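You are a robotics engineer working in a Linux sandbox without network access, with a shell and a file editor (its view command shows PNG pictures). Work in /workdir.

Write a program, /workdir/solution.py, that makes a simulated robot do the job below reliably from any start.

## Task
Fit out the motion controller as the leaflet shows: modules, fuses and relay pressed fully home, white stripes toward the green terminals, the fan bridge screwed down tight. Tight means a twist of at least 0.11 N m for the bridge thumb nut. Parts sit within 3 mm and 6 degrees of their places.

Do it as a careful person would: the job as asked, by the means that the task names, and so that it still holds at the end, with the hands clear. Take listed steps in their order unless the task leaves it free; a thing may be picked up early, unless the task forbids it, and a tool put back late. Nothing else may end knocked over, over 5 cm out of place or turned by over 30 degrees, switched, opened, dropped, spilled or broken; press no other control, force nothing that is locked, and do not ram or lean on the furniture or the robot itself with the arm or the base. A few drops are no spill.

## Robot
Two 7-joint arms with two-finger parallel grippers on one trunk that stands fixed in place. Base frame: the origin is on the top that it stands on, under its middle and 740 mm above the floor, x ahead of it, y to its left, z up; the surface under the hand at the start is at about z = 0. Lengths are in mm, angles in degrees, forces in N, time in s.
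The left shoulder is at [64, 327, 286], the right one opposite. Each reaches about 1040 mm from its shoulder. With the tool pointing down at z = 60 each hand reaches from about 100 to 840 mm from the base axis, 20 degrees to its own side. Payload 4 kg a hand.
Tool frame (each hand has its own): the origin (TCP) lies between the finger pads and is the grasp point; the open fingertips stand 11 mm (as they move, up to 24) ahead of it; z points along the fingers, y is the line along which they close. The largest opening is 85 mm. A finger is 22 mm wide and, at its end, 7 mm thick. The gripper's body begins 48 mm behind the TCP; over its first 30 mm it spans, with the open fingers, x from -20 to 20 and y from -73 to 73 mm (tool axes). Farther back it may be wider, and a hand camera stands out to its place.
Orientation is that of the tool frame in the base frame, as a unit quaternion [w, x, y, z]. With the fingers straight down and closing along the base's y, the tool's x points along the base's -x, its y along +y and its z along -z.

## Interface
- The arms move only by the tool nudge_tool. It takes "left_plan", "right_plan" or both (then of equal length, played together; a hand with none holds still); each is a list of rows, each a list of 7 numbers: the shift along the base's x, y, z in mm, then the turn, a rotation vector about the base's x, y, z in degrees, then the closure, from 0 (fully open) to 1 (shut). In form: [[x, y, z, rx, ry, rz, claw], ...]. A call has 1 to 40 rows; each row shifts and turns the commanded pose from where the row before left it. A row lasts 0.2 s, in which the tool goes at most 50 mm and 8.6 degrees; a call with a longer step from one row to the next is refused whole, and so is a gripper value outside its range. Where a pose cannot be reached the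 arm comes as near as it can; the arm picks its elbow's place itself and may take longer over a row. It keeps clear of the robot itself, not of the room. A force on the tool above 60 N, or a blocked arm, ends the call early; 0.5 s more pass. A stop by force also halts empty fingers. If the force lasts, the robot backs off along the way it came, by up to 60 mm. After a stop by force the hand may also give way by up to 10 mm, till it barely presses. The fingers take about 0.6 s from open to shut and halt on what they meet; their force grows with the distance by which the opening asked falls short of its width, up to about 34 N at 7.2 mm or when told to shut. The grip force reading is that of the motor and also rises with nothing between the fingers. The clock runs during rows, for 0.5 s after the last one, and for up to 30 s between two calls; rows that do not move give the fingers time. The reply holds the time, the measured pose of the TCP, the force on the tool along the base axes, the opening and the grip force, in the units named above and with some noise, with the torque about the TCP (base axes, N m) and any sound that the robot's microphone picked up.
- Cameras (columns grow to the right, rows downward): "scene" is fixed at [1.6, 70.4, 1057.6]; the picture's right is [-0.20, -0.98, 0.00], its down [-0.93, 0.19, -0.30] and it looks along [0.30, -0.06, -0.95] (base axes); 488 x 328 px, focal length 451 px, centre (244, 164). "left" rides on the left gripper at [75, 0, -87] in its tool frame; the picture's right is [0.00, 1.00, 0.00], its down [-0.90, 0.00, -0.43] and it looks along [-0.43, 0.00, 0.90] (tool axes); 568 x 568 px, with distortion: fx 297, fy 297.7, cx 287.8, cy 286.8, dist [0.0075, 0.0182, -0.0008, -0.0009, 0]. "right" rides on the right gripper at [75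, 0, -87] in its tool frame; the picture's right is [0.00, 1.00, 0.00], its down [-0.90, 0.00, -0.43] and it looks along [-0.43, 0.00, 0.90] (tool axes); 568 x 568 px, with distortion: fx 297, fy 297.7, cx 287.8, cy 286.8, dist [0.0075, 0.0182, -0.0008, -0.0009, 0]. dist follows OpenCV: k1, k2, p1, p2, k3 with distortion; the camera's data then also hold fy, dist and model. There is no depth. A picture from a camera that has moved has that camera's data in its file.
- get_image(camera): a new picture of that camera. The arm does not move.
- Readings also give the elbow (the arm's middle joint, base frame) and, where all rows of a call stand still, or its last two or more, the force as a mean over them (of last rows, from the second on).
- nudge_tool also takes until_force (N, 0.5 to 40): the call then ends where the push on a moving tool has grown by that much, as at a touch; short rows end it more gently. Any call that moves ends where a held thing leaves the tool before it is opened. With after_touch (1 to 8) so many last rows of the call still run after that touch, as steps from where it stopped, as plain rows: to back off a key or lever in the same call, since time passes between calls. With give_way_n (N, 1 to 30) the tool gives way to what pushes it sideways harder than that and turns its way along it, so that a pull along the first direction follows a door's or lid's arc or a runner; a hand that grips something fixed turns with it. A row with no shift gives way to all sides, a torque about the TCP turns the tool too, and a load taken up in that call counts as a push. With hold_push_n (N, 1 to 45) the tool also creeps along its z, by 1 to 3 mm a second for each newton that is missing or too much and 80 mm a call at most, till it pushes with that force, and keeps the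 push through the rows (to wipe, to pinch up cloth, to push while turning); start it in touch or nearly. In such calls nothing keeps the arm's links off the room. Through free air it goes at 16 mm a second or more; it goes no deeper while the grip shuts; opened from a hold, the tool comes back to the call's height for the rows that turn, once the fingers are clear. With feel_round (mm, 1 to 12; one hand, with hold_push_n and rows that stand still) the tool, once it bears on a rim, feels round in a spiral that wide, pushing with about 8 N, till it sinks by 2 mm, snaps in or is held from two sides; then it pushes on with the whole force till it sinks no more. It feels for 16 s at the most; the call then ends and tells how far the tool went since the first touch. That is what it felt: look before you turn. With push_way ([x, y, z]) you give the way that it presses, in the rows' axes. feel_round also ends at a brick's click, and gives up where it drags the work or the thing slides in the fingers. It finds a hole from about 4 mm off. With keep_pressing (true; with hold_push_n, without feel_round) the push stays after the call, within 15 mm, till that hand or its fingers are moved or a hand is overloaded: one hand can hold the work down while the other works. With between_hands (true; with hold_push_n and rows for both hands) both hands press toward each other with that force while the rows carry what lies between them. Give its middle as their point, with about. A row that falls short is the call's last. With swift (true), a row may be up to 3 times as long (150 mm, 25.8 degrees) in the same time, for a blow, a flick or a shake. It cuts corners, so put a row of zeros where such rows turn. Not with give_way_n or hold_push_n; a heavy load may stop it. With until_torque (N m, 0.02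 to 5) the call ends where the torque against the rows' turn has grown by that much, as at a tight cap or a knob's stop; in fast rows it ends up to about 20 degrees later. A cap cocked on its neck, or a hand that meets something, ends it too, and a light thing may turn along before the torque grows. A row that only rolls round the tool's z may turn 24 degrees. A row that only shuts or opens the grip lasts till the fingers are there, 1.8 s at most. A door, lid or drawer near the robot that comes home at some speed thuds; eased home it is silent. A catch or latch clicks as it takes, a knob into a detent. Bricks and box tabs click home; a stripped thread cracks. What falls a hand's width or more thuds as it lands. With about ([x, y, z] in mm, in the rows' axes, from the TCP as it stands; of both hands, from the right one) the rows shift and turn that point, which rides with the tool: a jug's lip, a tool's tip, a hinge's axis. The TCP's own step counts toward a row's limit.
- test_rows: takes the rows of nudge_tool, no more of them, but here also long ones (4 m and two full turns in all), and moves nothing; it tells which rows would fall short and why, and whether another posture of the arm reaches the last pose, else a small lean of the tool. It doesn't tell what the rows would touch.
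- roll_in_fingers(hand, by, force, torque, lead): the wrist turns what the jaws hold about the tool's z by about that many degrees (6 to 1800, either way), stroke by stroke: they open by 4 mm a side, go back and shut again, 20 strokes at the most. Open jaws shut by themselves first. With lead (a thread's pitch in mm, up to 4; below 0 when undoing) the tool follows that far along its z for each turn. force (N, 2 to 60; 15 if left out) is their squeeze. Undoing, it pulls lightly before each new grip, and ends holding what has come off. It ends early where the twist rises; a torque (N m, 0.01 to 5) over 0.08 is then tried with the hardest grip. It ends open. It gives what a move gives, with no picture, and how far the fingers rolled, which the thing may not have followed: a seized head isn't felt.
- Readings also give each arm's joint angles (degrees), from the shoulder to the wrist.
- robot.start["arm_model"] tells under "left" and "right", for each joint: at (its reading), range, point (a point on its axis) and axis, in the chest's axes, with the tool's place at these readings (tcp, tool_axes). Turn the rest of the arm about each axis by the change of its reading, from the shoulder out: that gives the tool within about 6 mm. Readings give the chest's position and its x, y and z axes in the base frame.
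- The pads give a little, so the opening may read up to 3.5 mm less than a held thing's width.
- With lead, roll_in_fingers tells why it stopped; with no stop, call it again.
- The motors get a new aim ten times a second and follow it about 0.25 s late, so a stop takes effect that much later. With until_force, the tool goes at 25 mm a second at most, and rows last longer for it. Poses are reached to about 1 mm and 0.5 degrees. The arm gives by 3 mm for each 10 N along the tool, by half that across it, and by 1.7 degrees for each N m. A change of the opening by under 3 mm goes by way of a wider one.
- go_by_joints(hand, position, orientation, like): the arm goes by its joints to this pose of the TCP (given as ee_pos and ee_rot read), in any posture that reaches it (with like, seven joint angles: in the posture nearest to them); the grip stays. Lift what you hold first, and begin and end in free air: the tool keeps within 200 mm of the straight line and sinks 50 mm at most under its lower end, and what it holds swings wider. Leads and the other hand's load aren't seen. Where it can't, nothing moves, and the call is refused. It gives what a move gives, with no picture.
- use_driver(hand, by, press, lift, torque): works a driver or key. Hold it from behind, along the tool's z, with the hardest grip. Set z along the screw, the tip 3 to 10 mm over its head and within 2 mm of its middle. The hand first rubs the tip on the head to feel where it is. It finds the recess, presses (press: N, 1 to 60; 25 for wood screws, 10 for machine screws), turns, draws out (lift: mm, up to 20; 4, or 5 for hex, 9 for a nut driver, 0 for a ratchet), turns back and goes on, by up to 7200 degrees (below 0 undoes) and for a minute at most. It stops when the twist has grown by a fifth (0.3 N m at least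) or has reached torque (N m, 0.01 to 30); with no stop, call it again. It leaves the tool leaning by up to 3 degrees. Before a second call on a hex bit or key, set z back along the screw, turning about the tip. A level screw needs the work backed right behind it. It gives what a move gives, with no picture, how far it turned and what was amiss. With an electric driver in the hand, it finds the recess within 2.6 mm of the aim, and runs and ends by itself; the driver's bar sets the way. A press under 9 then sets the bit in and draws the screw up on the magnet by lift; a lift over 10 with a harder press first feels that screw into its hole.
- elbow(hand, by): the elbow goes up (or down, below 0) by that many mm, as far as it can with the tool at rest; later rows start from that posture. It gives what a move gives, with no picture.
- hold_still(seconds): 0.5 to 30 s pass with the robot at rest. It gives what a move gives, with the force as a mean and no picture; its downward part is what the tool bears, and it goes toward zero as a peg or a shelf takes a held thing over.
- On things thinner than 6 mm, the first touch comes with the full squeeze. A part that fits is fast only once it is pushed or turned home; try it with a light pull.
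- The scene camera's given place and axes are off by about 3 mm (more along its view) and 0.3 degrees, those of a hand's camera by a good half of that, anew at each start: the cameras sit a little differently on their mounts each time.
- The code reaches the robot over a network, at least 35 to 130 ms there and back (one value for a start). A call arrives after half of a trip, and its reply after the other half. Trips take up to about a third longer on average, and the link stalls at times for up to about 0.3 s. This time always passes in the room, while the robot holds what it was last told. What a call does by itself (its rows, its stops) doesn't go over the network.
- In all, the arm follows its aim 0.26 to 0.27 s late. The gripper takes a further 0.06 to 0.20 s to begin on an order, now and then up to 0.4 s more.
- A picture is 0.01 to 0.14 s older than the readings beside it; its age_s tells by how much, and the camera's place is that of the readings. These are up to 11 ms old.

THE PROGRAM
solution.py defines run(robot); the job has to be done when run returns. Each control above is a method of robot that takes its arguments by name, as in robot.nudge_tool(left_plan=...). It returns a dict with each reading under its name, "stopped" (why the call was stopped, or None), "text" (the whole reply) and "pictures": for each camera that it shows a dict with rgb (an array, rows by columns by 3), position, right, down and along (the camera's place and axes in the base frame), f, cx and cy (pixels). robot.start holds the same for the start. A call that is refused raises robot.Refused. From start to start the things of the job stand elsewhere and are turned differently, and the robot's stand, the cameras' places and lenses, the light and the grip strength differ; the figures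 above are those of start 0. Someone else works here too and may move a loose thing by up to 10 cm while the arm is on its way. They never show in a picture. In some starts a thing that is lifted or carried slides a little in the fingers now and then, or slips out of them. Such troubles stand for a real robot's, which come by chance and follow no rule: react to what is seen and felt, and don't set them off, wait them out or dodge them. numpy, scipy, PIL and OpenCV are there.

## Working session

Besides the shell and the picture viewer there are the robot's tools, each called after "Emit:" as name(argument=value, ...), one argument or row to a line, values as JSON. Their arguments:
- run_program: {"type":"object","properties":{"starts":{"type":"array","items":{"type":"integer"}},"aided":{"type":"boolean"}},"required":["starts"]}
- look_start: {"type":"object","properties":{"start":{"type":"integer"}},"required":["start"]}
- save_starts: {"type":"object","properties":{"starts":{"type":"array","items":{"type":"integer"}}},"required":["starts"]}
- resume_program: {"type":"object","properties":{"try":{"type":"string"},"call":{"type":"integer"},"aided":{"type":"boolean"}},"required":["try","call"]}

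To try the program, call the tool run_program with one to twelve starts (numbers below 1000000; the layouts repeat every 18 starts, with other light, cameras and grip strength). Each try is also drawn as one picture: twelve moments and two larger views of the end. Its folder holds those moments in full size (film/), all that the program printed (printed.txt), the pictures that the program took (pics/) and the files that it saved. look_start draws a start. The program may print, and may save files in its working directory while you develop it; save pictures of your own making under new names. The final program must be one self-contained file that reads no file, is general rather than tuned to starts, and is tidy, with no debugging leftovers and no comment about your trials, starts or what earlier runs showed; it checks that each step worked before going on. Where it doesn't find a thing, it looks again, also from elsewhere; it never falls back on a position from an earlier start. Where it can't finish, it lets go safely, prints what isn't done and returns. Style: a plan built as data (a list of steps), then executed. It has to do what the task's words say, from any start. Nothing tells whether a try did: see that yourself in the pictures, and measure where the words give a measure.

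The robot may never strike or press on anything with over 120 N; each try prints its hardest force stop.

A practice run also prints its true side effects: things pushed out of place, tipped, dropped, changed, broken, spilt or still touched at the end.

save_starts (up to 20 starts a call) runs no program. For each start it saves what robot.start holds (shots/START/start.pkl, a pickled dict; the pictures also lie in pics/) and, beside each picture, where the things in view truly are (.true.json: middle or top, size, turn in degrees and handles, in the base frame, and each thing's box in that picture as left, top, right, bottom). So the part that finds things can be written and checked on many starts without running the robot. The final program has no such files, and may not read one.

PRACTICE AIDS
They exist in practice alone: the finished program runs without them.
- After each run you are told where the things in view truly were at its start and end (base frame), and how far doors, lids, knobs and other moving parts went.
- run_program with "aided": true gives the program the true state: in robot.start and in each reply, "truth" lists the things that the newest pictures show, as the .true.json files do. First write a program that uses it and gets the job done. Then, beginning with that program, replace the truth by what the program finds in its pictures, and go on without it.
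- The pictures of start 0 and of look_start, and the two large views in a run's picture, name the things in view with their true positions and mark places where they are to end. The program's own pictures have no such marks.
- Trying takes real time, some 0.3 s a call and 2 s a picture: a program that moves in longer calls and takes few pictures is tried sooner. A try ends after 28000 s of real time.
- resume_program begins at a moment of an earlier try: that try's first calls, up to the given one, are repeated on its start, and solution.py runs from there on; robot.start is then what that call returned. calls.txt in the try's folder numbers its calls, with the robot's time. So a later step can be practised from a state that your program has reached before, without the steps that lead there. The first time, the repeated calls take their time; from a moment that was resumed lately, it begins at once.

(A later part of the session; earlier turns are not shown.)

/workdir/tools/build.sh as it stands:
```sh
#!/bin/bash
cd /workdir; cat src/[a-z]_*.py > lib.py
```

```bash
cd /workdir; grep -n "===== processor" runs/020_start44/log.txt | head -2; awk '/===== processor/{f=1} f' runs/020_start44/log.txt | head -150 | cut -c1-210 | grep -v "go_by"
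```

```text
545: 502    806 ===== processor (processor socket) 231 MB real 800 cpu 78
580: 535    861 ===== processor (processor socket) 231 MB real 860 cpu 82
 502    806 ===== processor (processor socket) 231 MB real 800 cpu 78
 504    810    . nudge r  [330.1  90.2  78.1] F [0.  0.2 0. ] w 85.1  
 505    811 glide True False [0.7 0.3] [ 33.5  47.3 -40.4  92.3  36.3  54.1  33.3]
 508    813    . nudge r  [421.6  26.5  87.9] F [ 0.  -0.8 -0.4] w 85.1  
 509    814 glide True False [0.5 0.2] [ 24.6  45.5 -33.7  90.3  29.6  53.3  21.9]
 512    819    . nudge r  [295.3   3.9  88.4] F [-0.2 -0.1  0.3] w 85.1  
 513    820 glide True False [0.5 0.2] [ 54.6  30.9  -0.1 111.6   0.3  37.4 -84.8]
 514    820 locate processor q2.1 a0.00 [352.   50.8  20.5] T0 yaw-90 | err [ 0.  -0.2 -0.5] true T0 yaw-90.0 2s
 514    820 leg right last c10+4 tilts 0,0 w12-20 o25.0 grasp [-0.  -0.  35.7] 0s
 516    828    . nudge r  [352.7  49.5 138.3] F [-0.5  1.2  1.1] w 85.1  
 517    829 glide True True [0.5 0.3] [ 19.8  46.6 -57.   93.2  42.7  64.2  92.1]
 518    829 seen processor [-0.2 -0.1 -0.   0.   0.   0.1] q2.6 a0.00
 519    831    . nudge r  [351.8  50.6 137. ] F [ 0.9  0.7 -0.1] w 25.0  
 520    832    . nudge r  [352.3  50.6  81.5] F [-0.1  0.1 -0.3] w 25.0  
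 521    835    . nudge r {'until_force': 4} [351.7  50.6  46.4] F [ 0.1 -0.5  0.2] w 25.0  
 522    836    . nudge r  [351.9  50.6  46.6] F [ 0.9 -0.4  0.4] w 16.9  
 523    837    . nudge r {'until_force': 5} [351.1  50.6  56.1] F [ 0.2 -0.5 -2.4] w 16.9  
 524    838    . nudge r  [351.9  49.9  87. ] F [-0.1  0.5 -2.4] w 16.9  
 526    844    . nudge r  [ 412.3 -128.    89.9] F [ 5.5  1.8 -1. ] w 17.3 ['heard: pop, pop'] 
 526    844 glide True False [3.7 1.5] [ 25.   30.5  -6.9 112.4   6.8  36.7 -33.3]
 527    846    . nudge r {'until_force': 5} [ 414.8 -128.1   79.6] F [ 1.9 -0.1 -2.1] w 17.3 ['stopped in row 5 (right hand): the force on the tool changed by as muc'] 
 528    847    . nudge r {'until_force': 5} [ 413.9 -127.9   89.3] F [ 2.6  0.7 -1.4] w 17.3  
 529    849    . nudge r  [ 412.5 -128.5  118.8] F [-1.3 -0.3 -2.1] w 17.3  
 531    855    . nudge r  [349.1  50.   85.1] F [-0.1 -0.5 -2.1] w 17.3  
 531    855 glide True False [3.2 0.5] [ 23.   48.6 -50.   97.2  44.4  55.4  90. ]
 532    857    . nudge r {'until_force': 5} [349.4  49.7  53.6] F [-0.8 -0.6 -1.8] w 17.3  
 533    858    . nudge r {'until_force': 2.5} [349.4  48.9  47.3] F [-0.6 -1.2 -1.1] w 17.3 ['stopped in row 4 (right hand): the force on the tool changed by as muc'] 
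 533    858 release [181.9  53.2  -2.4]
 534    859    . nudge r  [349.2  50.5  47.5] F [ 0.5 -0.2 -0.3] w 24.9  
 535    861    . nudge r  [349.6  50.  111.8] F [-0.2 -1.1  0.6] w 24.9  
 535    861 FAIL in advance : something is in the way
 535    861 ===== processor (processor socket) 231 MB real 860 cpu 82
 536    863    . nudge r  [349.4  49.8 112.3] F [ 0.4  0.4 -0.6] w 85.3  
 538    866    . nudge r  [422.4  63.1  87.3] F [0.2 0.5 0.8] w 85.3  
 539    867 glide True False [0.1 0.2] [ 27.6  49.  -35.5  84.1  31.5  57.3  48.8]
 542    869    . nudge r  [336.5 -22.8  88.4] F [ 0.2  0.3 -0.5] w 85.3  
 543    870 glide True False [0.5 0.2] [ 18.3  40.  -44.2 109.5  38.1  46.5  66.6]
 546    876    . nudge r  [325.  -20.1  88.1] F [-0.4 -0.2  0.3] w 85.3  
 547    877 glide True False [0.5 0.2] [ 47.4  30.9  -2.6 111.8   2.1  37.2 -51.3]
 548    877 locate processor q2.1 a0.00 [350.1  50.6  21.3] T0 yaw-90 | err [ 0.1 -0.4  0.3] true T0 yaw-90.0 3s
 548    877 leg right last c13+5 tilts 0,0 w12-20 o25.0 grasp [-0.  -0.  35.7] 0s
 550    882    . nudge r  [352.1  50.9 136.5] F [0.1 0.1 0. ] w 85.3  
 551    882 glide True False [0.3 0.3] [ 50.9  33.   -2.5  94.6   1.6  52.3 -54. ]
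 552    882 seen processor [ 0.  -0.  -0.   0.  -0.  -0.1] q2.5 a0.00
 553    884    . nudge r  [350.3  50.5 137.7] F [-0.9 -0.1  0.5] w 24.3  
 554    885    . nudge r  [351.   49.8  82.9] F [-0.4 -0.1 -0.8] w 24.3  
 555    888    . nudge r {'until_force': 4} [350.5  50.6  47. ] F [-0.9  0.  -1.1] w 24.3  
 556    889    . nudge r  [350.4  50.5  47. ] F [ 0.5  0.5 -0.3] w 16.6  
 557    891    . nudge r {'until_force': 5} [349.9  51.5  57.5] F [ 0.2  0.2 -1.7] w 16.6  
 558    892    . nudge r  [350.   50.7  86.5] F [ 0.1 -0.6 -2.1] w 16.6  
 560    895    . nudge r  [377.  -36.6  92.9] F [ 0.  -0.1 -0.2] w 0.3 ['stopped in row 14 (right hand): the held thing left the tool; the comm'] 
 560    895 FAIL in glide : it slipped out of the fingers
 560    895 release [95.5 29.2 43.2]
 561    896    . nudge r  [376.9 -36.5  92.8] F [0.6 0.1 0.5] w 24.6  
 562    898    . nudge r  [376.4 -36.6 156.7] F [-0.4 -0.4 -1. ] w 24.6  
 562    898 FAIL in advance : it slipped out of the fingers
 562    898 ===== processor (processor socket) 231 MB real 897 cpu 86
 563    900    . nudge r  [376.5 -36.5 156.8] F [-0.3  0.4 -0.5] w 84.7  
 565    902    . nudge r  [376.3   8.4  72. ] F [ 0.1 -0.3  0.6] w 84.7  
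 566    903 glide True False [0.6 0.3] [ 29.8  40.6 -25.8 100.7  23.7  44.1  22.5]
 569    905    . nudge r  [425.9 -94.4  79.5] F [-0.1  0.3  0.7] w 84.7  
 570    906 glide True False [0.2 0.3] [ 19.9  36.  -18.6 106.3  16.7  40.2  11.8]
 573    911    . nudge r  [302.2 -50.   79.2] F [-0.6  0.5  0.3] w 84.7  
 574    912 glide True False [0.6 0. ] [ 59.6  29.1  14.6 119.3 -13.   33.1 -95.8]
 575    912 locate processor q2.1 a0.00 [369.2 -15.9  30. ] T5 yaw-76 | err [0.2 0.1 0. ] true T5 yaw-76.0 4s
 575    912 leg right to [ 207. -117.    0.] c36+1 tilts 6,10 w12-20 o33.3 grasp [ 0.   4.9 37.3] 4s
 577    923    . nudge r  [370.1  -9.2 146.8] F [-0.3 -0.1  0.3] w 84.7  
 578    924 glide True False [0.7 0.2] [ 42.1  32.6  -4.8  93.8   2.1  59.8 -33.9]
 579    924 seen processor [ 0.3  0.2 -0.   0.   0.  -0.2] q2.5 a0.00
 580    925    . nudge r  [370.9  -9.9 147.4] F [ 0.5 -0.6 -0.3] w 32.9  
 581    927    . nudge r  [371.4 -12.6  94.8] F [-1.1  0.  -0.5] w 32.9  
 582    929    . nudge r {'until_force': 4} [371.9 -14.   57.9] F [-0.3  0.7  0.3] w 32.9  
 583    930    . nudge r  [372. -14.  58.] F [ 0.2 -0.4  0.4] w 17.2  
 584    932    . nudge r {'until_force': 5} [371.3 -13.3  67.9] F [-0.6  0.5 -2.2] w 17.2  
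 585    933    . nudge r  [370.7 -12.   97.6] F [ 0.   0.  -1.5] w 17.2  
 587    936    . nudge r  [ 208.5 -113.2   76.3] F [-0.2 -0.2 -1.7] w 17.2  
 587    936 glide True False [1.5 0.2] [ 43.5  26.9 -16.6 128.6  13.1  36.3 -10.6]
 588    938    . nudge r {'until_force': 5} [ 208.3 -112.6   50.4] F [-0.4  0.1  0. ] w 17.2 ['stopped in row 8 (right hand): the force on the tool changed by as muc'] 
 589    939    . nudge r {'until_force': 5} [ 208.3 -112.3   59.8] F [ 0.5 -0.2 -1.6] w 17.2  
 590    941    . nudge r  [ 208.  -111.9   90.3] F [-0.8  1.1 -2.8] w 17.2  
 592    943    . nudge r  [371.3 -11.3  98.1] F [ 0.3  0.  -2.2] w 17.2  
 592    943 glide True False [0.7 0.1] [ 42.4  36.8  -4.3  97.    2.5  52.3 -34.4]
 593    946    . nudge r {'until_force': 5} [372.2 -13.7  66.3] F [ 0.3  0.1 -1.9] w 17.2  
 594    947    . nudge r {'until_force': 2.5} [372.8 -13.2  59.2] F [-0.1  0.3 -1.2] w 17.2 ['stopped in row 5 (right hand): the force on the tool changed by as muc'] 
 594    947 release [ 91.5 170.3  21.7]
 595    948    . nudge r  [372.9 -13.1  59.5] F [-0.5  0.3  0. ] w 32.8  
 596    950    . nudge r  [371.8  -9.9 124.2] F [-0.4  0.5  0.4] w 32.8  
 596    950 FAIL in advance : something is in the way
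 596    950 ===== processor (processor socket) 253 MB real 946 cpu 94
 597    952    . nudge r  [371.8  -9.9 123.9] F [ 0.9 -0.2  0.1] w 85.3  
 599    954    . nudge r  [383.3  58.   79.1] F [ 0.  -1.   0.2] w 85.3  
 600    955 glide True False [0.4 0.3] [ 54.7  41.    7.7  92.2  -7.   47.4 -74.2]
 603    958    . nudge r  [296.8 -28.8  80.2] F [-1.4  0.   0.4] w 85.3  
 604    959 glide True False [0.6 0.1] [ 63.2  30.2  15.8 117.  -14.   34.5 -97.8]
 607    964    . nudge r  [300.5 -39.2  87.2] F [ 0.2 -0.1 -0.2] w 85.3  
 608    965 glide True False [0.7 0.2] [ 31.2  31.3 -26.2 116.8  22.8  36.7  17.5]
 609    965 locate processor q2.1 a0.00 [370.6 -14.9  30.9] T6 yaw-76 | err [-0.4  0.1 -0.1] true T6 yaw-76.0 3s
 609    965 leg right to [ 207. -117.    0.] c38+1 tilts 5,10 w12-20 o33.3 grasp [ 0.   4.9 37.3] 4s
 611    977    . nudge r  [372.5 -10.4 147.9] F [-0.2  0.1 -0.1] w 85.3  
 612    977 glide True False [0.4 0.2] [ 12.1  45.2 -57.7  93.5  38.   68.9 114.3]
 613    977 seen processor [ 0.  -0.1  0.   0.  -0.  -0.1] q2.6 a0.00
 614    979    . nudge r  [371.9  -9.8 148.8] F [ 0.2 -0.2  0. ] w 33.4  
 615    980    . nudge r  [372.  -11.9  94.5] F [ 0.3 -0.6 -0.3] w 33.4  
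 616    983    . nudge r {'until_force': 4} [371.5 -12.7  58.2] F [ 0.   0.5 -0.5] w 33.4  
 617    984    . nudge r  [371.6 -12.7  58.4] F [ 0.3 -0.9  0.5] w 16.7  
 618    986    . nudge r {'until_force': 5} [371.6 -12.5  69.7] F [-1.   0.1 -2. ] w 16.7  
 619    987    . nudge r  [371.5 -11.9  99.5] F [ 0.   0.3 -2. ] w 16.7  
 621    990    . nudge r  [ 211.7 -116.8   77.8] F [-0.2  0.5 -3. ] w 17.3  
 621    990 glide True False [1.2 0.1] [  5.7  37.  -55.8 131.2  36.6  37.7  91.7]
 622    992    . nudge r {'until_force': 5} [ 211.9 -117.    49.8] F [ 1.6  0.3 -2.3] w 17.3 ['stopped in row 8 (right hand): the force on the tool changed by as muc'] 
 623    993    . nudge r {'until_force': 5} [ 211.7 -117.3   58.9] F [-0.3 -0.4 -1.5] w 17.3  
 624    994    . nudge r  [ 212.  -117.3   90.3] F [-1.   0.7 -2.5] w 17.3  
 626    997    . nudge r  [369.7 -12.3  98.6] F [-7.3 -2.1  0.4] w 18.6  
 626    997 glide True False [1.8 1.4] [ 13.7  49.3 -54.1  96.4  41.1  63.4 111.2]
 627    999    . nudge r {'until_force': 5} [371.7 -13.3  65.7] F [ 0.2 -0.1 -1.8] w 17.5  
 628   1001    . nudge r {'until_force': 2.5} [371.2 -14.3  58.4] F [ 0.1 -0.4 -0.8] w 17.2 ['stopped in row 5 (right hand): the force on the tool changed by as muc'] 
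 628   1001 release [-101.1  163.2   20.8]
 629   1002    . nudge r  [371.2 -14.3  58.4] F [-0.2  1.   0. ] w 33.3  
 630   1004    . nudge r  [371.3 -11.9 123.6] F [-0.1 -0.9 -0.4] w 33.3  
 630   1004 FAIL in advance : something is in the way
 632   1010    . nudge r  [ 200.3 -599.9  390.8] F [ 0.6 -0.1 -0.3] w 33.3  
 633   1011 glide True False [0.8 0.2] [-80.3  -1.  -17.1  92.3  -0.2  88.6  93.1]
 634   1014 swing  [  50.3   42.5  109.4  115.9  -39.7   83.2 -151.7]
 637   1024    . nudge l  [398.3 257.4 240.6] F [0.3 0.  0.2] w 84.8  
 638   1026    . nudge l  [404.  234.2 240.8] F [0.  0.2 0.9] w 84.8  
 639   1027 glide True True [0.8 0.2] [ 41.1  11.5  30.7 108.2  -6.6  61.9 124.8]
 642   1030    . nudge l  [338.   26.  240.6] F [ 0.6 -0.5 -0.2] w 84.8  
 643   1031 glide True False [0.6 0.2] [58.6 17.8 14.8 98.4 -4.8 64.2 93.1]
 646   1034    . nudge l  [ 307.2 -127.9  239.8] F [-0.3 -0.5  0.1] w 84.8  
```

```bash
cd /workdir && ls && ls src runs | head -80 && wc -l src/*.py && cat tools/dev.sh && cat tmp/dev.txt
```

```text
__pycache__
devlib.py
lib.py
pics
runs
shots
solution.py
src
start0
tmp
tools
runs:
003_start0
004_start0
005_start0
006_start0
006_start1
007_start1
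007_start10
007_start12
008_start0
008_start10
008_start12
008_start13
008_start16
008_start17
008_start2
008_start3
008_start4
008_start5
008_start6
008_start9
009_start0
010_start0
011_start0
011_start4
012_start0
013_start0
013_start4
014_start1
014_start10
014_start12
014_start13
014_start14
014_start16
014_start17
014_start2
014_start3
014_start6
014_start8
014_start9
015_start4
016_start0
016_start13
016_start16
016_start2
016_start6
016_start9
017_start19
017_start20
017_start21
017_start22
017_start23
017_start25
017_start27
017_start29
017_start30
017_start33
017_start34
017_start35
019_start27
019_start29
019_start33
019_start34
020_start37
020_start39
020_start42
020_start44
020_start45
020_start46
020_start48
020_start49
020_start50
020_start51
020_start52
020_start53

src:
a_geometry.py
b_arms.py
c_shapes.py
   106 src/a_geometry.py
   186 src/b_arms.py
   241 src/c_shapes.py
   254 src/d_vision.py
   358 src/e_finding.py
   123 src/f_world.py
   223 src/g_routes.py
   187 src/h_hands.py
   156 src/i_looking.py
   216 src/j_handling.py
    93 src/k_plan.py
  2143 total
#!/bin/bash
cd /workdir; bash tools/build.sh; cat lib.py tools/hooks.py > solution.py; cp solution.py devlib.py
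105, None, 0
```

```bash
cd /workdir && cat src/a_geometry.py src/b_arms.py src/c_shapes.py
```

```text
"""Fits out the motion controller: drivers, relay, fuses, modules, spacers, fan bridge and thumb nuts.

Lengths are in mm, angles in degrees, forces in N. Poses are 4 x 4 matrices.
"""
import contextlib
import copy
import itertools
from collections.abc import Callable
from dataclasses import dataclass, field, replace
from functools import cache, cached_property

import cv2
import numpy as np
from scipy.spatial import ConvexHull
from scipy.spatial.transform import Rotation

cv2.setNumThreads(1)
HANDS = ("left", "right")
X, Y, Z = np.eye(3)


class Failed(Exception):
    """A step did not work out; the message tells what was seen or felt."""


class Lost(Failed):
    """A thing is not where it was last seen."""


# ---------------------------------------------------------------- geometry

def unit(v):
    return v / np.linalg.norm(v, axis=-1, keepdims=True)


def pose(place=(0, 0, 0), axes=np.eye(3)):
    T = np.eye(4)
    T[:3, :3], T[:3, 3] = axes, place
    return T


def shift(x=0.0, y=0.0, z=0.0):
    return pose((x, y, z))


def turn(axis, degrees=1.0):
    return pose(axes=cv2.Rodrigues(np.radians(degrees) * np.asarray(axis, float))[0])


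def inv(T):
    return pose(-T[:3, :3].T @ T[:3, 3], T[:3, :3].T)


def carry(T, points):
    return np.asarray(points) @ T[:3, :3].T + T[:3, 3]


def turned_about(T, point, rotvec):
    return shift(*point) @ turn(rotvec) @ shift(*-np.asarray(point)) @ T


def rotvec(axes):
    return Rotation.from_matrix(axes).as_rotvec(degrees=True)


def angle(a, b):
    return np.degrees(np.arccos(np.clip(np.dot(unit(a), unit(b)), -1, 1)))


def gap(A, B):
    """Distance and angle between two poses."""
    cosine = (np.trace(A[:3, :3].T @ B[:3, :3]) - 1) / 2
    return np.linalg.norm(A[:3, 3] - B[:3, 3]), np.degrees(np.arccos(np.clip(cosine, -1, 1)))


def swing(a, b):
    """The shortest turn from direction a to direction b, as a rotation vector."""
    axis = np.cross(a, b)
    return axis / (np.linalg.norm(axis) + 1e-12) * angle(a, b)


def arc(start, end, long_way):
    """Poses 12 mm or 2.7 degrees apart on the straight line from start to end, spinning about the vertical the short or long way."""
    change = end[:3, :3] @ start[:3, :3].T
    spin = np.degrees(np.arctan2(change[1, 0] - change[0, 1], change[0, 0] + change[1, 1]))
    lean = rotvec(turn(Z, -spin)[:3, :3] @ change)
    spin -= 360 * long_way * np.sign(spin)
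    way = end[:3, 3] - start[:3, 3]
    count = int(max(np.linalg.norm(way) / 12, np.hypot(spin, np.linalg.norm(lean)) / 2.7)) + 2
    return [pose(start[:3, 3] + share * way, (turn(Z, share * spin) @ turn(lean, share) @ start)[:3, :3])
            for share in np.linspace(0, 1, count)]


def every(count, path):
    """The end of a path and every so many poses on the way there."""
    return [*path[count:-1:count], path[-1]]


def box_points(low, high, step):
    """Points on the faces of a box."""
    ticks = [np.linspace(a, b, max(2, int(np.ceil((b - a) / step)) + 1)) for a, b in zip(low, high)]
    grid = np.stack(np.meshgrid(*ticks, indexing="ij"), -1).reshape(-1, 3)
    return grid[((grid == low) | (grid == high)).any(1)]


DOWN = turn(Y, 180)


# ---------------------------------------------------------------- arms and what they must keep clear of

FULL_OPENING = 85.0
NO_LOAD = np.zeros((1, 3))
BEYOND = 150


def tip_reach(opening):
    """How far the fingertips stand ahead of the TCP."""
    return float(np.interp(opening, (0, 10, 20, 30, 40, 60, 85), (24.2, 24.3, 24.0, 23.4, 22.4, 18.8, 11.0)))


def finger_boxes(opening):
    """Pads, finger backs and knuckles in the tool frame, as (low corner, high corner)."""
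    tip, half = tip_reach(opening), opening / 2
    boxes = []
    for width, thick, back, front in ((11, 7.5, 18, 0), (11, 14, 38, 18), (18, 32, 62, 38)):
        boxes.append(((-width, half, tip - back), (width, half + thick, tip - front)))
        boxes.append(((-width, -half - thick, tip - back), (width, -half, tip - front)))
    return boxes


BODY_BOXES = (((-20, -73, -78), (20, 73, -40)), ((-42, -60, -140), (42, 60, -78)), ((40, -25, -125), (100, 25, -78)))
BODY_POINTS = np.vstack([box_points(*box, 12) for box in BODY_BOXES] + [box_points((-48, -48, -360), (48, 48, -140), 24)])


@cache
def finger_points(opening):
    return np.vstack([box_points(*box, 4 if k < 4 else 6) for k, box in enumerate(finger_boxes(opening))])


class Relief:
    """Height of whatever stands on the table, on a grid of 1 mm."""

    CORNER, SIZE = np.array([-150, -850]), (1000, 1700)

    def __init__(self, heights=None):
        self.heights = np.zeros(self.SIZE, np.float32) if heights is None else heights

    def add(self, shape, T, below=np.inf):
        """Raises the outline of each of the shape's solids, or of those that end below a height, to its top."""
        for _, outline, *levels in (solid for solid in shape.solids if solid[3] < below):
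            points = carry(T, [(*corner, level) for corner in outline for level in levels])
            hull = cv2.convexHull(np.round(points[:, 1::-1] - self.CORNER[::-1]).astype(np.int32))
            col, row, cols, rows = np.maximum(cv2.boundingRect(hull), 0)
            patch = self.heights[row:row + rows, col:col + cols]
            if patch.size:
                mask = cv2.fillConvexPoly(np.zeros(patch.shape, np.uint8), np.int32(hull - (col, row)), 1)
                np.maximum(patch, mask * np.float32(points[:, 2].max()), out=patch)

    def grown(self, margin):
        grow = cv2.dilate if margin > 0 else cv2.erode
        return Relief(grow(self.heights, np.ones((2 * abs(margin) + 1,) * 2, np.uint8)))

    def under(self, points):
        cells = np.clip(np.rint(points[..., :2] - self.CORNER).astype(int), 0, np.subtract(self.SIZE, 1))
        return self.heights[cells[..., 0], cells[..., 1]]

    def clearance(self, points):
        return np.min(points[..., 2] - self.under(points), -1)


class Room:
    """What a hand keeps clear of: closely with its fingers, more widely with its body."""

    def __init__(self, relief, margin=2):
        self.tight, self.wide = relief.grown(margin), relief.grown(4 * margin)

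    def cost(self, T, opening):
        """Grows as the hand comes near to things; infinite where it does not fit."""
        body = self.wide.clearance(carry(T, BODY_POINTS))
        fits = body > 4 and self.tight.clearance(carry(T, finger_points(round(opening)))) > 0
        return 120 / body if fits else np.inf

    def headrooms(self, T, load=NO_LOAD, floor=0):
        """The heights of points on the hand, open or shut, and on its load over what is under them, or over the floor."""
        points = carry(T, np.vstack([BODY_POINTS, finger_points(0)[::3], finger_points(85)[::3], load]))
        return points[:, 2] - np.maximum(self.wide.under(points), floor)

    def headroom(self, T, load=NO_LOAD, floor=0):
        return self.headrooms(T, load, floor).min()

    def lifts(self, path, load):
        """How far each pose of a path must be raised to pass over what is known, and over any part that may lie there."""
        lacks = np.array([15 - self.headroom(T, load, 35) for T in path])
        apart = np.abs(np.arange(len(path))[:, None] - np.arange(len(path)))
        return np.maximum((lacks - 7 * np.maximum(apart - 2, 0)).max(1), 0)


class Arm:
    """Kinematics of one arm, taken as a ball shoulder, an elbow and a ball wrist."""

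    SWIVELS, AXES = np.radians(np.arange(-60, 61, 10))[:, None], np.array([Z, Y, Z, Y, Z, Y, Z])

    def __init__(self, model, chest):
        self.limits = np.array(model["range"])
        points, axes = np.array(model["point"]) + chest, unit(np.array(model["axis"]))
        T, upright_points, upright_axes = np.eye(4), [], []
        for point, axis, reading in zip(points, axes, model["at"]):
            upright_points.append(carry(T, point))
            upright_axes.append(T[:3, :3] @ axis)
            T = T @ turned_about(np.eye(4), point, -reading * axis)
        tool = T @ pose(np.array(model["tcp"]) + chest, np.array(model["tool_axes"]).T)
        self.signs = np.sign(np.sum(upright_axes, 1))
        self.shoulder = np.append(upright_points[0][:2], upright_points[1][2])
        self.upper, self.fore, self.hand = np.diff([upright_points[k][2] for k in (1, 3, 5)] + [tool[2, 3]])
        self.flange = np.round(tool[:3, :3])

    def links(self, joints):
        """For rows of joint angles: the axes of the links, and their far ends. Link 2 ends at the elbow, 3 at the wrist."""
        turns = Rotation.from_rotvec(((joints * self.signs)[..., None] * self.AXES).reshape(-1, 3), degrees=True).as_matrix()
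        axes = np.stack(list(itertools.accumulate(turns.reshape(-1, 7, 3, 3).swapaxes(0, 1), np.matmul)), 1)
        lengths = np.array([0, 0, self.upper, self.fore, 0, 0, self.hand])
        return axes, self.shoulder + np.cumsum(axes[..., 2] * lengths[:, None], 1)

    def tools(self, joints):
        axes, ends = self.links(joints)
        return [pose(end, R @ self.flange) for R, end in zip(axes[:, 6], ends[:, 6])]

    def apart(self, ends):
        """The room that the forearm has beside the robot's mast, the other shoulder and what is on the table."""
        elbow, wrist = ends[:, 2], ends[:, 3]
        forearm = elbow + np.arange(5)[:, None, None] / 4 * (wrist - elbow)
        return np.min([np.hypot(forearm[..., 0], forearm[..., 1]).min(0) - 110, elbow[:, 2] - 250,
                       np.hypot(*(wrist[:, :2] - self.shoulder[:2] * (1, -1)).T) - 150], 0)

    def strains(self, joints, ends):
        """How awkward postures are: BEYOND at the end of a joint's range, and more than that where the forearm has no room."""
        room = np.minimum(joints - self.limits[:, 0], self.limits[:, 1] - joints) * (1, 1, 1, 4, 1, 1, 1)
        apart, elbow, wrist = self.apart(ends), ends[:, 2] - self.shoulder, ends[:, 3] - self.shoulder
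        room = np.min([room.min(1), 145 - np.abs(joints[:, 4]), apart / 3], 0)
        aside = np.abs(elbow[:, 0] * wrist[:, 1] - elbow[:, 1] * wrist[:, 0]) / np.hypot(wrist[:, 0], wrist[:, 1])
        strain = 2 * np.maximum(25 - room, 0) + 0.06 * aside + np.maximum(20 - np.abs(joints[:, 5]), 0)
        return np.where(room > 6, strain + 2 * np.maximum(42 - joints[:, 3], 0), BEYOND + np.maximum(-apart, 0))

    def postures(self, T):
        """Joint angles for each swivel of the elbow and each flip of shoulder and wrist that the arm can take."""
        line = T[:3, 3] - self.hand * T[:3, 2] - self.shoulder
        length = np.linalg.norm(line)
        cosine = (length ** 2 - self.upper ** 2 - self.fore ** 2) / (2 * self.upper * self.fore)
        if not -0.81 < cosine < 0.99:
            return np.zeros((0, 7))
        bend, along = np.degrees(np.arccos(cosine)), line / length
        up = unit(Z - along * along[2])
        foot = (self.upper ** 2 - self.fore ** 2 + length ** 2) / (2 * length)
        out = np.cos(self.SWIVELS) * up + np.sin(self.SWIVELS) * np.cross(along, up)
        elbow = foot * along + np.sqrt(self.upper ** 2 - foot ** 2) * out
        hinge = unit(np.cross(elbow, line))
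        shoulder = np.stack([np.cross(hinge, unit(elbow)), hinge, unit(elbow)], 2)
        wrist = (shoulder @ turn(Y, bend)[:3, :3]).transpose(0, 2, 1) @ T[:3, :3] @ self.flange.T
        joints = np.vstack([np.c_[a, np.full(len(a), bend), b] for a in self.ball(shoulder) for b in self.ball(wrist)])
        joints = (joints * self.signs + 180) % 360 - 180
        return joints[np.all((joints > self.limits[:, 0]) & (joints < self.limits[:, 1]), 1)]

    @staticmethod
    def ball(M):
        a = np.degrees(np.c_[np.arctan2(M[:, 1, 2], M[:, 0, 2]), np.arccos(np.clip(M[:, 2, 2], -1, 1)),
                             np.arctan2(M[:, 2, 1], -M[:, 2, 0])])
        return a, a * (1, -1, 1) + (180, 0, 180)

    def follow(self, joints, poses):
        """The postures that these come to as the tool goes through the poses, and the most strain on the way.

        Like the robot, it turns the joints as little as it can.
        """
        worst, scale = np.zeros(len(joints)), 60
        for T in [*poses, None] if len(joints) else ():
            axes, ends = self.links(joints)
            worst = np.maximum(worst, self.strains(joints, ends))
            if T is not None:
                hinges = np.einsum("pkij,kj->pki", axes, self.AXES * self.signs[:, None])
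                bases = np.concatenate([ends[:, :1], ends[:, :-1]], 1)
                J = np.dstack([np.cross(hinges, ends[:, 6:] - bases) / scale, hinges])
                twist = np.cross(axes[:, 6].swapaxes(1, 2), self.flange @ T[:3, :3].T).sum(1) / 2
                error = np.c_[(T[:3, 3] - ends[:, 6]) / scale, twist][..., None]
                steps = J @ np.linalg.solve(J.swapaxes(1, 2) @ J + 2e-3 * np.eye(6), error)
                joints = np.clip(joints + np.degrees(steps[..., 0]), *self.limits.T)
        return joints, worst

    def course(self, poses):
        """The postures at the first pose from which the tool can go on through the others, and their strains."""
        first = self.postures(poses[0])
        strains = self.follow(first, poses[1:])[1]
        return first[strains < BEYOND], strains[strains < BEYOND]


# ---------------------------------------------------------------- shapes

WOOD = np.array([0.70, 0.55, 0.39])

# Usual colour beside WOOD, with the spreads of its saturation, hue and brightness (all logarithmic).
PAINTS = {
    "red": ((0.44, 0.11, 0.08), 0.24, 0.08, 0.32), "purple": ((0.24, 0.12, 0.25), 0.22, 0.06, 0.34),
    "blue": ((0.24, 0.30, 0.43), 0.14, 0.03, 0.32), "navy": ((0.17, 0.22, 0.35), 0.16, 0.03, 0.36),
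    "teal": ((0.16, 0.28, 0.25), 0.15, 0.03, 0.34), "yellow": ((0.76, 0.60, 0.22), 0.10, 0.035, 0.25),
    "brass": ((0.52, 0.34, 0.13), 0.13, 0.04, 0.32), "grey": ((0.48, 0.43, 0.37), 0.035, 0.015, 0.30),
    "white": ((0.66, 0.60, 0.52), 0.04, 0.03, 0.28), "metal": ((0.62, 0.55, 0.46), 0.06, 0.04, 0.33),
    "black": ((0.20, 0.17, 0.15), 0.055, 0.035, 0.38), "lime": ((0.31, 0.50, 0.28), 0.13, 0.04, 0.35),
    "green": ((0.18, 0.29, 0.17), 0.10, 0.035, 0.28), "print": ((0.42, 0.38, 0.33), 0.035, 0.015, 0.30),
    "hole": ((0.22, 0.14, 0.07), 0.30, 0.08, 0.60), "walnut": ((0.43, 0.31, 0.21), 0.03, 0.015, 0.17),
    "wood": (WOOD, 0.04, 0.015, 0.17), "shadow": ((0.46, 0.35, 0.23), 0.045, 0.02, 0.35),
}
PAINT_NAMES = list(PAINTS)
PAINT_COLOURS = np.array([paint[0] for paint in PAINTS.values()])


def block(paint, size_x, size_y, bottom, top, at=(0, 0)):
    return paint, np.array([(1, -1), (1, 1), (-1, 1), (-1, -1)]) * (size_x, size_y) / 2 + at, bottom, top


def rounded(paint, size_x, size_y, radius, bottom, top, at=(0, 0)):
    around = np.radians(90 * np.arange(4)[:, None] + (0, 30, 60, 90))
    middles = np.array([(1, 1), (-1, 1), (-1, -1), (1, -1)])[:, None] * (size_x / 2 - radius, size_y / 2 - radius)
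    return paint, (middles + radius * np.stack([np.cos(around), np.sin(around)], 2)).reshape(-1, 2) + at, bottom, top


def disc(paint, diameter, bottom, top, at=(0, 0), sides=16):
    around = (np.arange(sides) + 0.5) * 2 * np.pi / sides
    return paint, np.c_[np.cos(around), np.sin(around)] * diameter / (1 + np.cos(np.pi / sides)) + at, bottom, top


class Shape:
    """Convex solids (paint, outline, bottom, top), stacked along z."""

    def __init__(self, *solids):
        self.solids = solids
        corners, self.faces, normals, owners, shades = [], [], [], [], []
        for number, (paint, outline, bottom, top) in enumerate(solids):
            n, first = len(outline), len(corners)
            corners += [(*point, height) for height in (bottom, top) for point in outline]
            faces = [(first + n + np.arange(n), Z), (first + np.arange(n), -Z)]
            for i in range(n if top - bottom > 0.1 else 0):
                j = (i + 1) % n
                faces.append((first + np.array([i, j, n + j, n + i]), unit(np.cross((*(outline[j] - outline[i]), 0), Z))))
            for face, normal in faces:
                self.faces.append(face)
                normals.append(normal)
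                owners.append(number)
                shades.append((PAINT_NAMES.index(paint), bottom, top, *np.rint(normal * 1.4)))
        self.corners, self.normals, self.owners = np.array(corners, float), np.array(normals), np.array(owners)
        self.offsets = np.sum(self.normals * self.corners[[face[0] for face in self.faces]], 1)
        shades, self.shades = np.unique(shades, axis=0, return_inverse=True)
        self.paints = shades[:, 0].astype(int)
        self.levels = np.array([solid[2:] for solid in solids], float)
        self.middles = np.array([solid[1].mean(0) for solid in solids])
        self.low, self.high = self.corners.min(0), self.corners.max(0)
        self.centre, self.radius = (self.low + self.high) / 2, np.linalg.norm(self.high - self.low) / 2

    def draw(self, eye, pixels, size):
        """Number of the face (from 1) seen at each pixel, given the eye and the corners' pixels."""
        apart = np.maximum(self.levels[:, 0] - eye[2], eye[2] - self.levels[:, 1])
        order = np.lexsort((-np.linalg.norm(self.middles - eye[:2], axis=1), -apart))
        facing = np.flatnonzero(self.normals @ eye > self.offsets)
        canvas, fixed = np.zeros(size, np.uint16), np.rint(np.clip(pixels, -2e4, 2e4) * 16).astype(np.int32)
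        for face in facing[np.argsort(np.argsort(order)[self.owners[facing]], kind="stable")]:
            cv2.fillConvexPoly(canvas, fixed[self.faces[face]], int(face) + 1, 8, 4)
        return canvas

    def nearness(self, eye, rays, faces):
        """Inverse depth of the given faces along the rays; 0 where there is no face."""
        height = self.offsets - self.normals @ eye
        planes = np.vstack([np.zeros(3), self.normals / np.minimum(height, -1e-3)[:, None]])
        limit = 1 / max(np.linalg.norm(eye - self.centre) - self.radius, 10)
        return np.clip(np.sum(planes[faces] * rays, -1), 0, 1.5 * limit).astype(np.float32)


def pin_rows(pitch, count):
    return [block("metal", 0.64, 0.64, 0, 6, (side * pitch / 2, 2.54 * (k - (count - 1) / 2)))
            for side in (-1, 1) for k in range(count)]


def module_shape(paint, size, pitch, pins, *top):
    return Shape(*pin_rows(pitch, pins), block("black", pitch + 2.3, 2.54 * pins, 6, 8.5), block(paint, *size, 8.5, 10.1),
                 block("white", size[0], 3.1, 10.1, 10.3, (0, (size[1] - 3.1) / 2)), *top)


def driver_shape(paint):
    fins = [block(paint, 1.3, 12.9, 13.5, 22.1, (2.7 * k, 0)) for k in range(-2, 3)]
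    return module_shape(paint, (15.1, 20.6), 12.7, 8, block(paint, 12.1, 12.9, 10.3, 13.5), *fins)


def fuse_shape(paint):
    blades = [block("metal", 5.25, 0.8, 0, 6.5, (x, 0)) for x in (-4.63, 4.63)]
    return Shape(*blades, block(paint, 18.7, 4.7, 6.5, 17.6), block(paint, 19.1, 5.8, 17.6, 20.3))


RELAY_CASE = Shape(block("grey", 23.8, 23.8, 7, 30.2))
RELAY = Shape(*[block("metal", 0.8, 6.3, 0, 7, (x, y)) for x in (-7, 7) for y in (-5.2, 5.2)], *RELAY_CASE.solids,
              block("print", 15.5, 3.4, 30.2, 30.25, (0, 2.65)), block("print", 9.2, 3.4, 30.2, 30.25, (0, -2.65)))
PROCESSOR = module_shape("navy", (25.3, 50.4), 22.86, 18, block("metal", 17, 24, 10.3, 19, (0, 1)),
                         block("metal", 8.2, 6.3, 10.3, 13.3, (0, -22)))
RADIO = module_shape("teal", (22.5, 24.8), 20.32, 8, block("metal", 17, 14, 10.3, 19.1))
SPACER = Shape(disc("hole", 5.7, -0.05, 0), disc("brass", 12, 0, 29.9), disc("hole", 5.7, 29.9, 29.95))
NUT = Shape(disc("hole", 5.4, -0.1, -0.05), disc("brass", 9, -0.05, 0.1), disc("blue", 13, 0.1, 4.4), disc("blue", 21.2, 4.4, 15.9),
            disc("brass", 8.9, 15.9, 15.95), disc("hole", 5.5, 15.95, 16))
BRIDGE = Shape(rounded("white", 204, 43.8, 9, 0, 4), *[rounded("walnut", 29.5, 19.6, 3, 4, 4.05, (x, 0)) for x in (-55, 55)],
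               *[disc("hole", 5.6, 4, 4.05, (x, 0)) for x in (-92, 92)], rounded("black", 40.6, 40.6, 4, 4.05, 14.9),
               disc("black", 37, 14.9, 14.95), disc("white", 14.2, 14.95, 15))

BOARD_TOP, SOCKET_TOP = 11.6, 20.1
STUD_SHOULDER, STUD_TOP, STUD_X, STUD_Y = 45.6, 58.0, 92.0, 28.0
AXES_X = (-64, -32, 0, 32, 64)
SOCKETS = {  # middle and size
    **{f"axis {k + 1}": ((x, 28), (18.6, 23.9)) for k, x in enumerate(AXES_X)},
    "15 A": ((-78, -14), (19.5, 6)), "20 A": ((-78, -46), (19.5, 6)), "relay": ((-36, -32), (20, 21)),
    "processor": ((14, -32), (28.6, 48.7)), "radio": ((66, -32), (25.8, 23.5)),
}
TERMINALS = [Shape(block("lime", 22, 10, BOARD_TOP, 21.6, (x, 58)),
                   *[disc("white", 3.4, 21.6, 21.7, (x + 5 * k, 58), 8) for k in (-1.5, -0.5, 0.5, 1.5)]) for x in AXES_X]
COLOUR_BARS = [Shape(block("white", 18.3, 3.7, 12.1, 12.15, (x, 8.3)), block("purple", 16.6, 2.2, 12.15, 12.2, (x, 8.3))) for x in AXES_X]
SOCKET_SHAPES = {name: Shape(block("black", *size, BOARD_TOP, SOCKET_TOP, at)) for name, (at, size) in SOCKETS.items()}
MARKS = TERMINALS + COLOUR_BARS + list(SOCKET_SHAPES.values())
STUDS = Shape(*[disc("metal", 5, BOARD_TOP, STUD_TOP, (x, STUD_Y), 8) for x in (-STUD_X, STUD_X)])
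BOARD = Shape(block("black", 204, 136, 0, 10), block("green", 200, 132, 10, BOARD_TOP),
              *[solid for shape in TERMINALS + list(SOCKET_SHAPES.values()) for solid in shape.solids])
HOLDERS = (((-34, 58), 48.7, 28.6), ((47, 58), 25.8, 23.5), ((-75.5, 0), 20, 21), ((-30, -3.5), 6, 19.5), ((21, -3.5), 19.5, 6),
           ((72.5, -4), 23.9, 18.6), *[((x, -61.5), 18.6, 23.9) for x in (-72, -24, 24.3, 72.4)])
MODULE_TRAY = Shape(block("walnut", 200, 190, 0, 8), *[block("black", *size, 8, 16.5, at) for at, *size in HOLDERS])
FAN_TRAY = Shape(block("walnut", 170, 220, 0, 8), *[block("wood", 50, 8, 8, 16, (39, y)) for y in (-74, 74)],
                 *[disc("wood", 4, 8, 20, (-45, y), 8) for y in (24, 77)])


def hand_shape(opening):
    boxes = finger_boxes(opening) + [BODY_BOXES[0]]
    return Shape(*[block("black", *np.subtract(high, low)[:2], low[2], high[2], np.add(low, high)[:2] / 2) for low, high in boxes])


def sphere(count):
    heights, around = 1 - (2 * np.arange(count) + 1) / count, np.pi * (3 - 5 ** 0.5) * np.arange(count)
    return np.c_[np.sqrt(1 - heights ** 2)[:, None] * np.c_[np.cos(around), np.sin(around)], heights]


@dataclass(eq=False)
class Kind:
    """A sort of thing."""

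    name: str
    shape: Shape
    paint: str  # the one that gives it away
    symmetry: int = 1  # the number of turns about z in which it looks alike
    tips: float = None  # height of the fingertips on it when it is fitted; any grasp will do if there is none
    reversible: bool = False  # the same at both ends
    flat: bool = False

    SIGHTS, SAMPLES = sphere(260), 160

    @cached_property
    def looks(self):
        """For each line of sight: points spread over what is seen, their paints, and the area seen."""
        shape, size, looks = self.shape, 96, []
        distance, scale = 200 + shape.radius, 44 / shape.radius
        for sight in self.SIGHTS:
            axes = turn(swing(Z, -sight))[:3, :3]
            eye = shape.centre + distance * sight
            corners = (shape.corners - eye) @ axes
            faces = shape.draw(eye, corners[:, :2] / corners[:, 2:] * distance * scale + size / 2, (size, size)).ravel()
            seen = np.argsort(faces, kind="stable")[np.sum(faces == 0):]
            chosen = seen[((np.arange(self.SAMPLES) + 0.5) * len(seen) / self.SAMPLES).astype(int)]
            rays = np.c_[(np.c_[chosen % size, chosen // size] - size / 2) / (distance * scale), np.ones(len(chosen))] @ axes.T
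            depth = np.clip(1 / (shape.nearness(eye, rays, faces[chosen]) + 1e-9), 200, distance + shape.radius)
            points = np.clip(eye + rays * depth[:, None], shape.low, shape.high) - shape.centre
            looks.append((points.astype(np.float32), shape.paints[shape.shades[faces[chosen] - 1]], len(seen) / scale ** 2))
        return [np.array(column) for column in zip(*looks)]

    @cached_property
    def balance_point(self):
        bulk = [cv2.contourArea(np.float32(outline)) * (top - bottom) for _, outline, bottom, top in self.shape.solids]
        return np.average(np.c_[self.shape.middles, self.shape.levels.mean(1)], 0, bulk)

    def steadiness(self, T):
        """The lean at which it would tip over from that pose on a level top."""
        points = carry(T, self.shape.corners) - carry(T, self.balance_point)
        height = -points[:, 2].min()
        feet = cv2.convexHull(np.float32(points[points[:, 2] < 0.12 - height, :2]))
        return np.degrees(np.arctan2(cv2.pointPolygonTest(feet, (0, 0), True), height))

    @cached_property
    def rests(self):
        """The poses in which it lies still on the table, the upright one first."""
        rests = []
        for down in [] if self.flat else sorted(ConvexHull(self.shape.corners).equations[:, :3], key=lambda down: down[2]):
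            T = self.plain(turn(swing(down + 1e-6 * X, -Z)))
            fresh = all(angle(twin[2, :3], rest[2, :3]) > 10 for twin in self.twins(T) for rest in rests)
            if fresh and self.steadiness(T) > 2.5:
                rests.append(self.stood(T, np.zeros(3)))
        return rests or [np.eye(4)]

    def stood(self, T, place):
        """The pose shifted so that its middle is over the place and its lowest corner at the place's height."""
        return shift(*place - np.append(carry(T, self.shape.centre)[:2], carry(T, self.shape.corners)[:, 2].min())) @ T

    def flipped(self, T, axis):
        return T @ turned_about(np.eye(4), self.shape.centre, 180 * axis)

    def plain(self, T):
        """The same pose, but with the right end up and, for a round thing, spun till its x is level."""
        T = self.flipped(T, X) if self.reversible and T[2, 2] < 0 else T
        return T @ turn(Z, -np.degrees(np.arctan2(T[2, 0], T[2, 1]))) if self.symmetry == ROUND else T

    def settled(self, T, level):
        """The pose on that level, upright or at rest, that is nearest to this one."""
        T = self.plain(T)
        ups = [Z] + [twin[2, :3] for rest in self.rests for twin in self.twins(rest)]
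        up = T[:3, :3] @ min(ups, key=lambda up: angle(up, T[2, :3]))
        return self.stood(turn(swing(up, Z)) @ T, np.append(carry(T, self.shape.centre)[:2], level))

    def twins(self, T):
        return [T @ turn(Z, 360 * k / self.symmetry) for k in range(self.symmetry)]


ROUND = 12
KINDS = {kind.name: kind for kind in (
    Kind("controller", BOARD, "green", flat=True),
    Kind("module tray", MODULE_TRAY, "walnut", flat=True),
    Kind("fan tray", FAN_TRAY, "walnut", flat=True),
    Kind("red driver", driver_shape("red"), "red", tips=12),
    Kind("purple driver", driver_shape("purple"), "purple", tips=12),
    Kind("relay", RELAY, "grey", tips=16),
    Kind("yellow fuse", fuse_shape("yellow"), "yellow", 2),
    Kind("blue fuse", fuse_shape("blue"), "blue", 2),
    Kind("radio", RADIO, "teal", tips=11.6),
    Kind("processor", PROCESSOR, "navy", tips=11.6),
    Kind("spacer", SPACER, "brass", ROUND, tips=17, reversible=True),
    Kind("fan bridge", BRIDGE, "white", 2, tips=5.8),
    Kind("thumb nut", NUT, "blue", ROUND, tips=6))}
```

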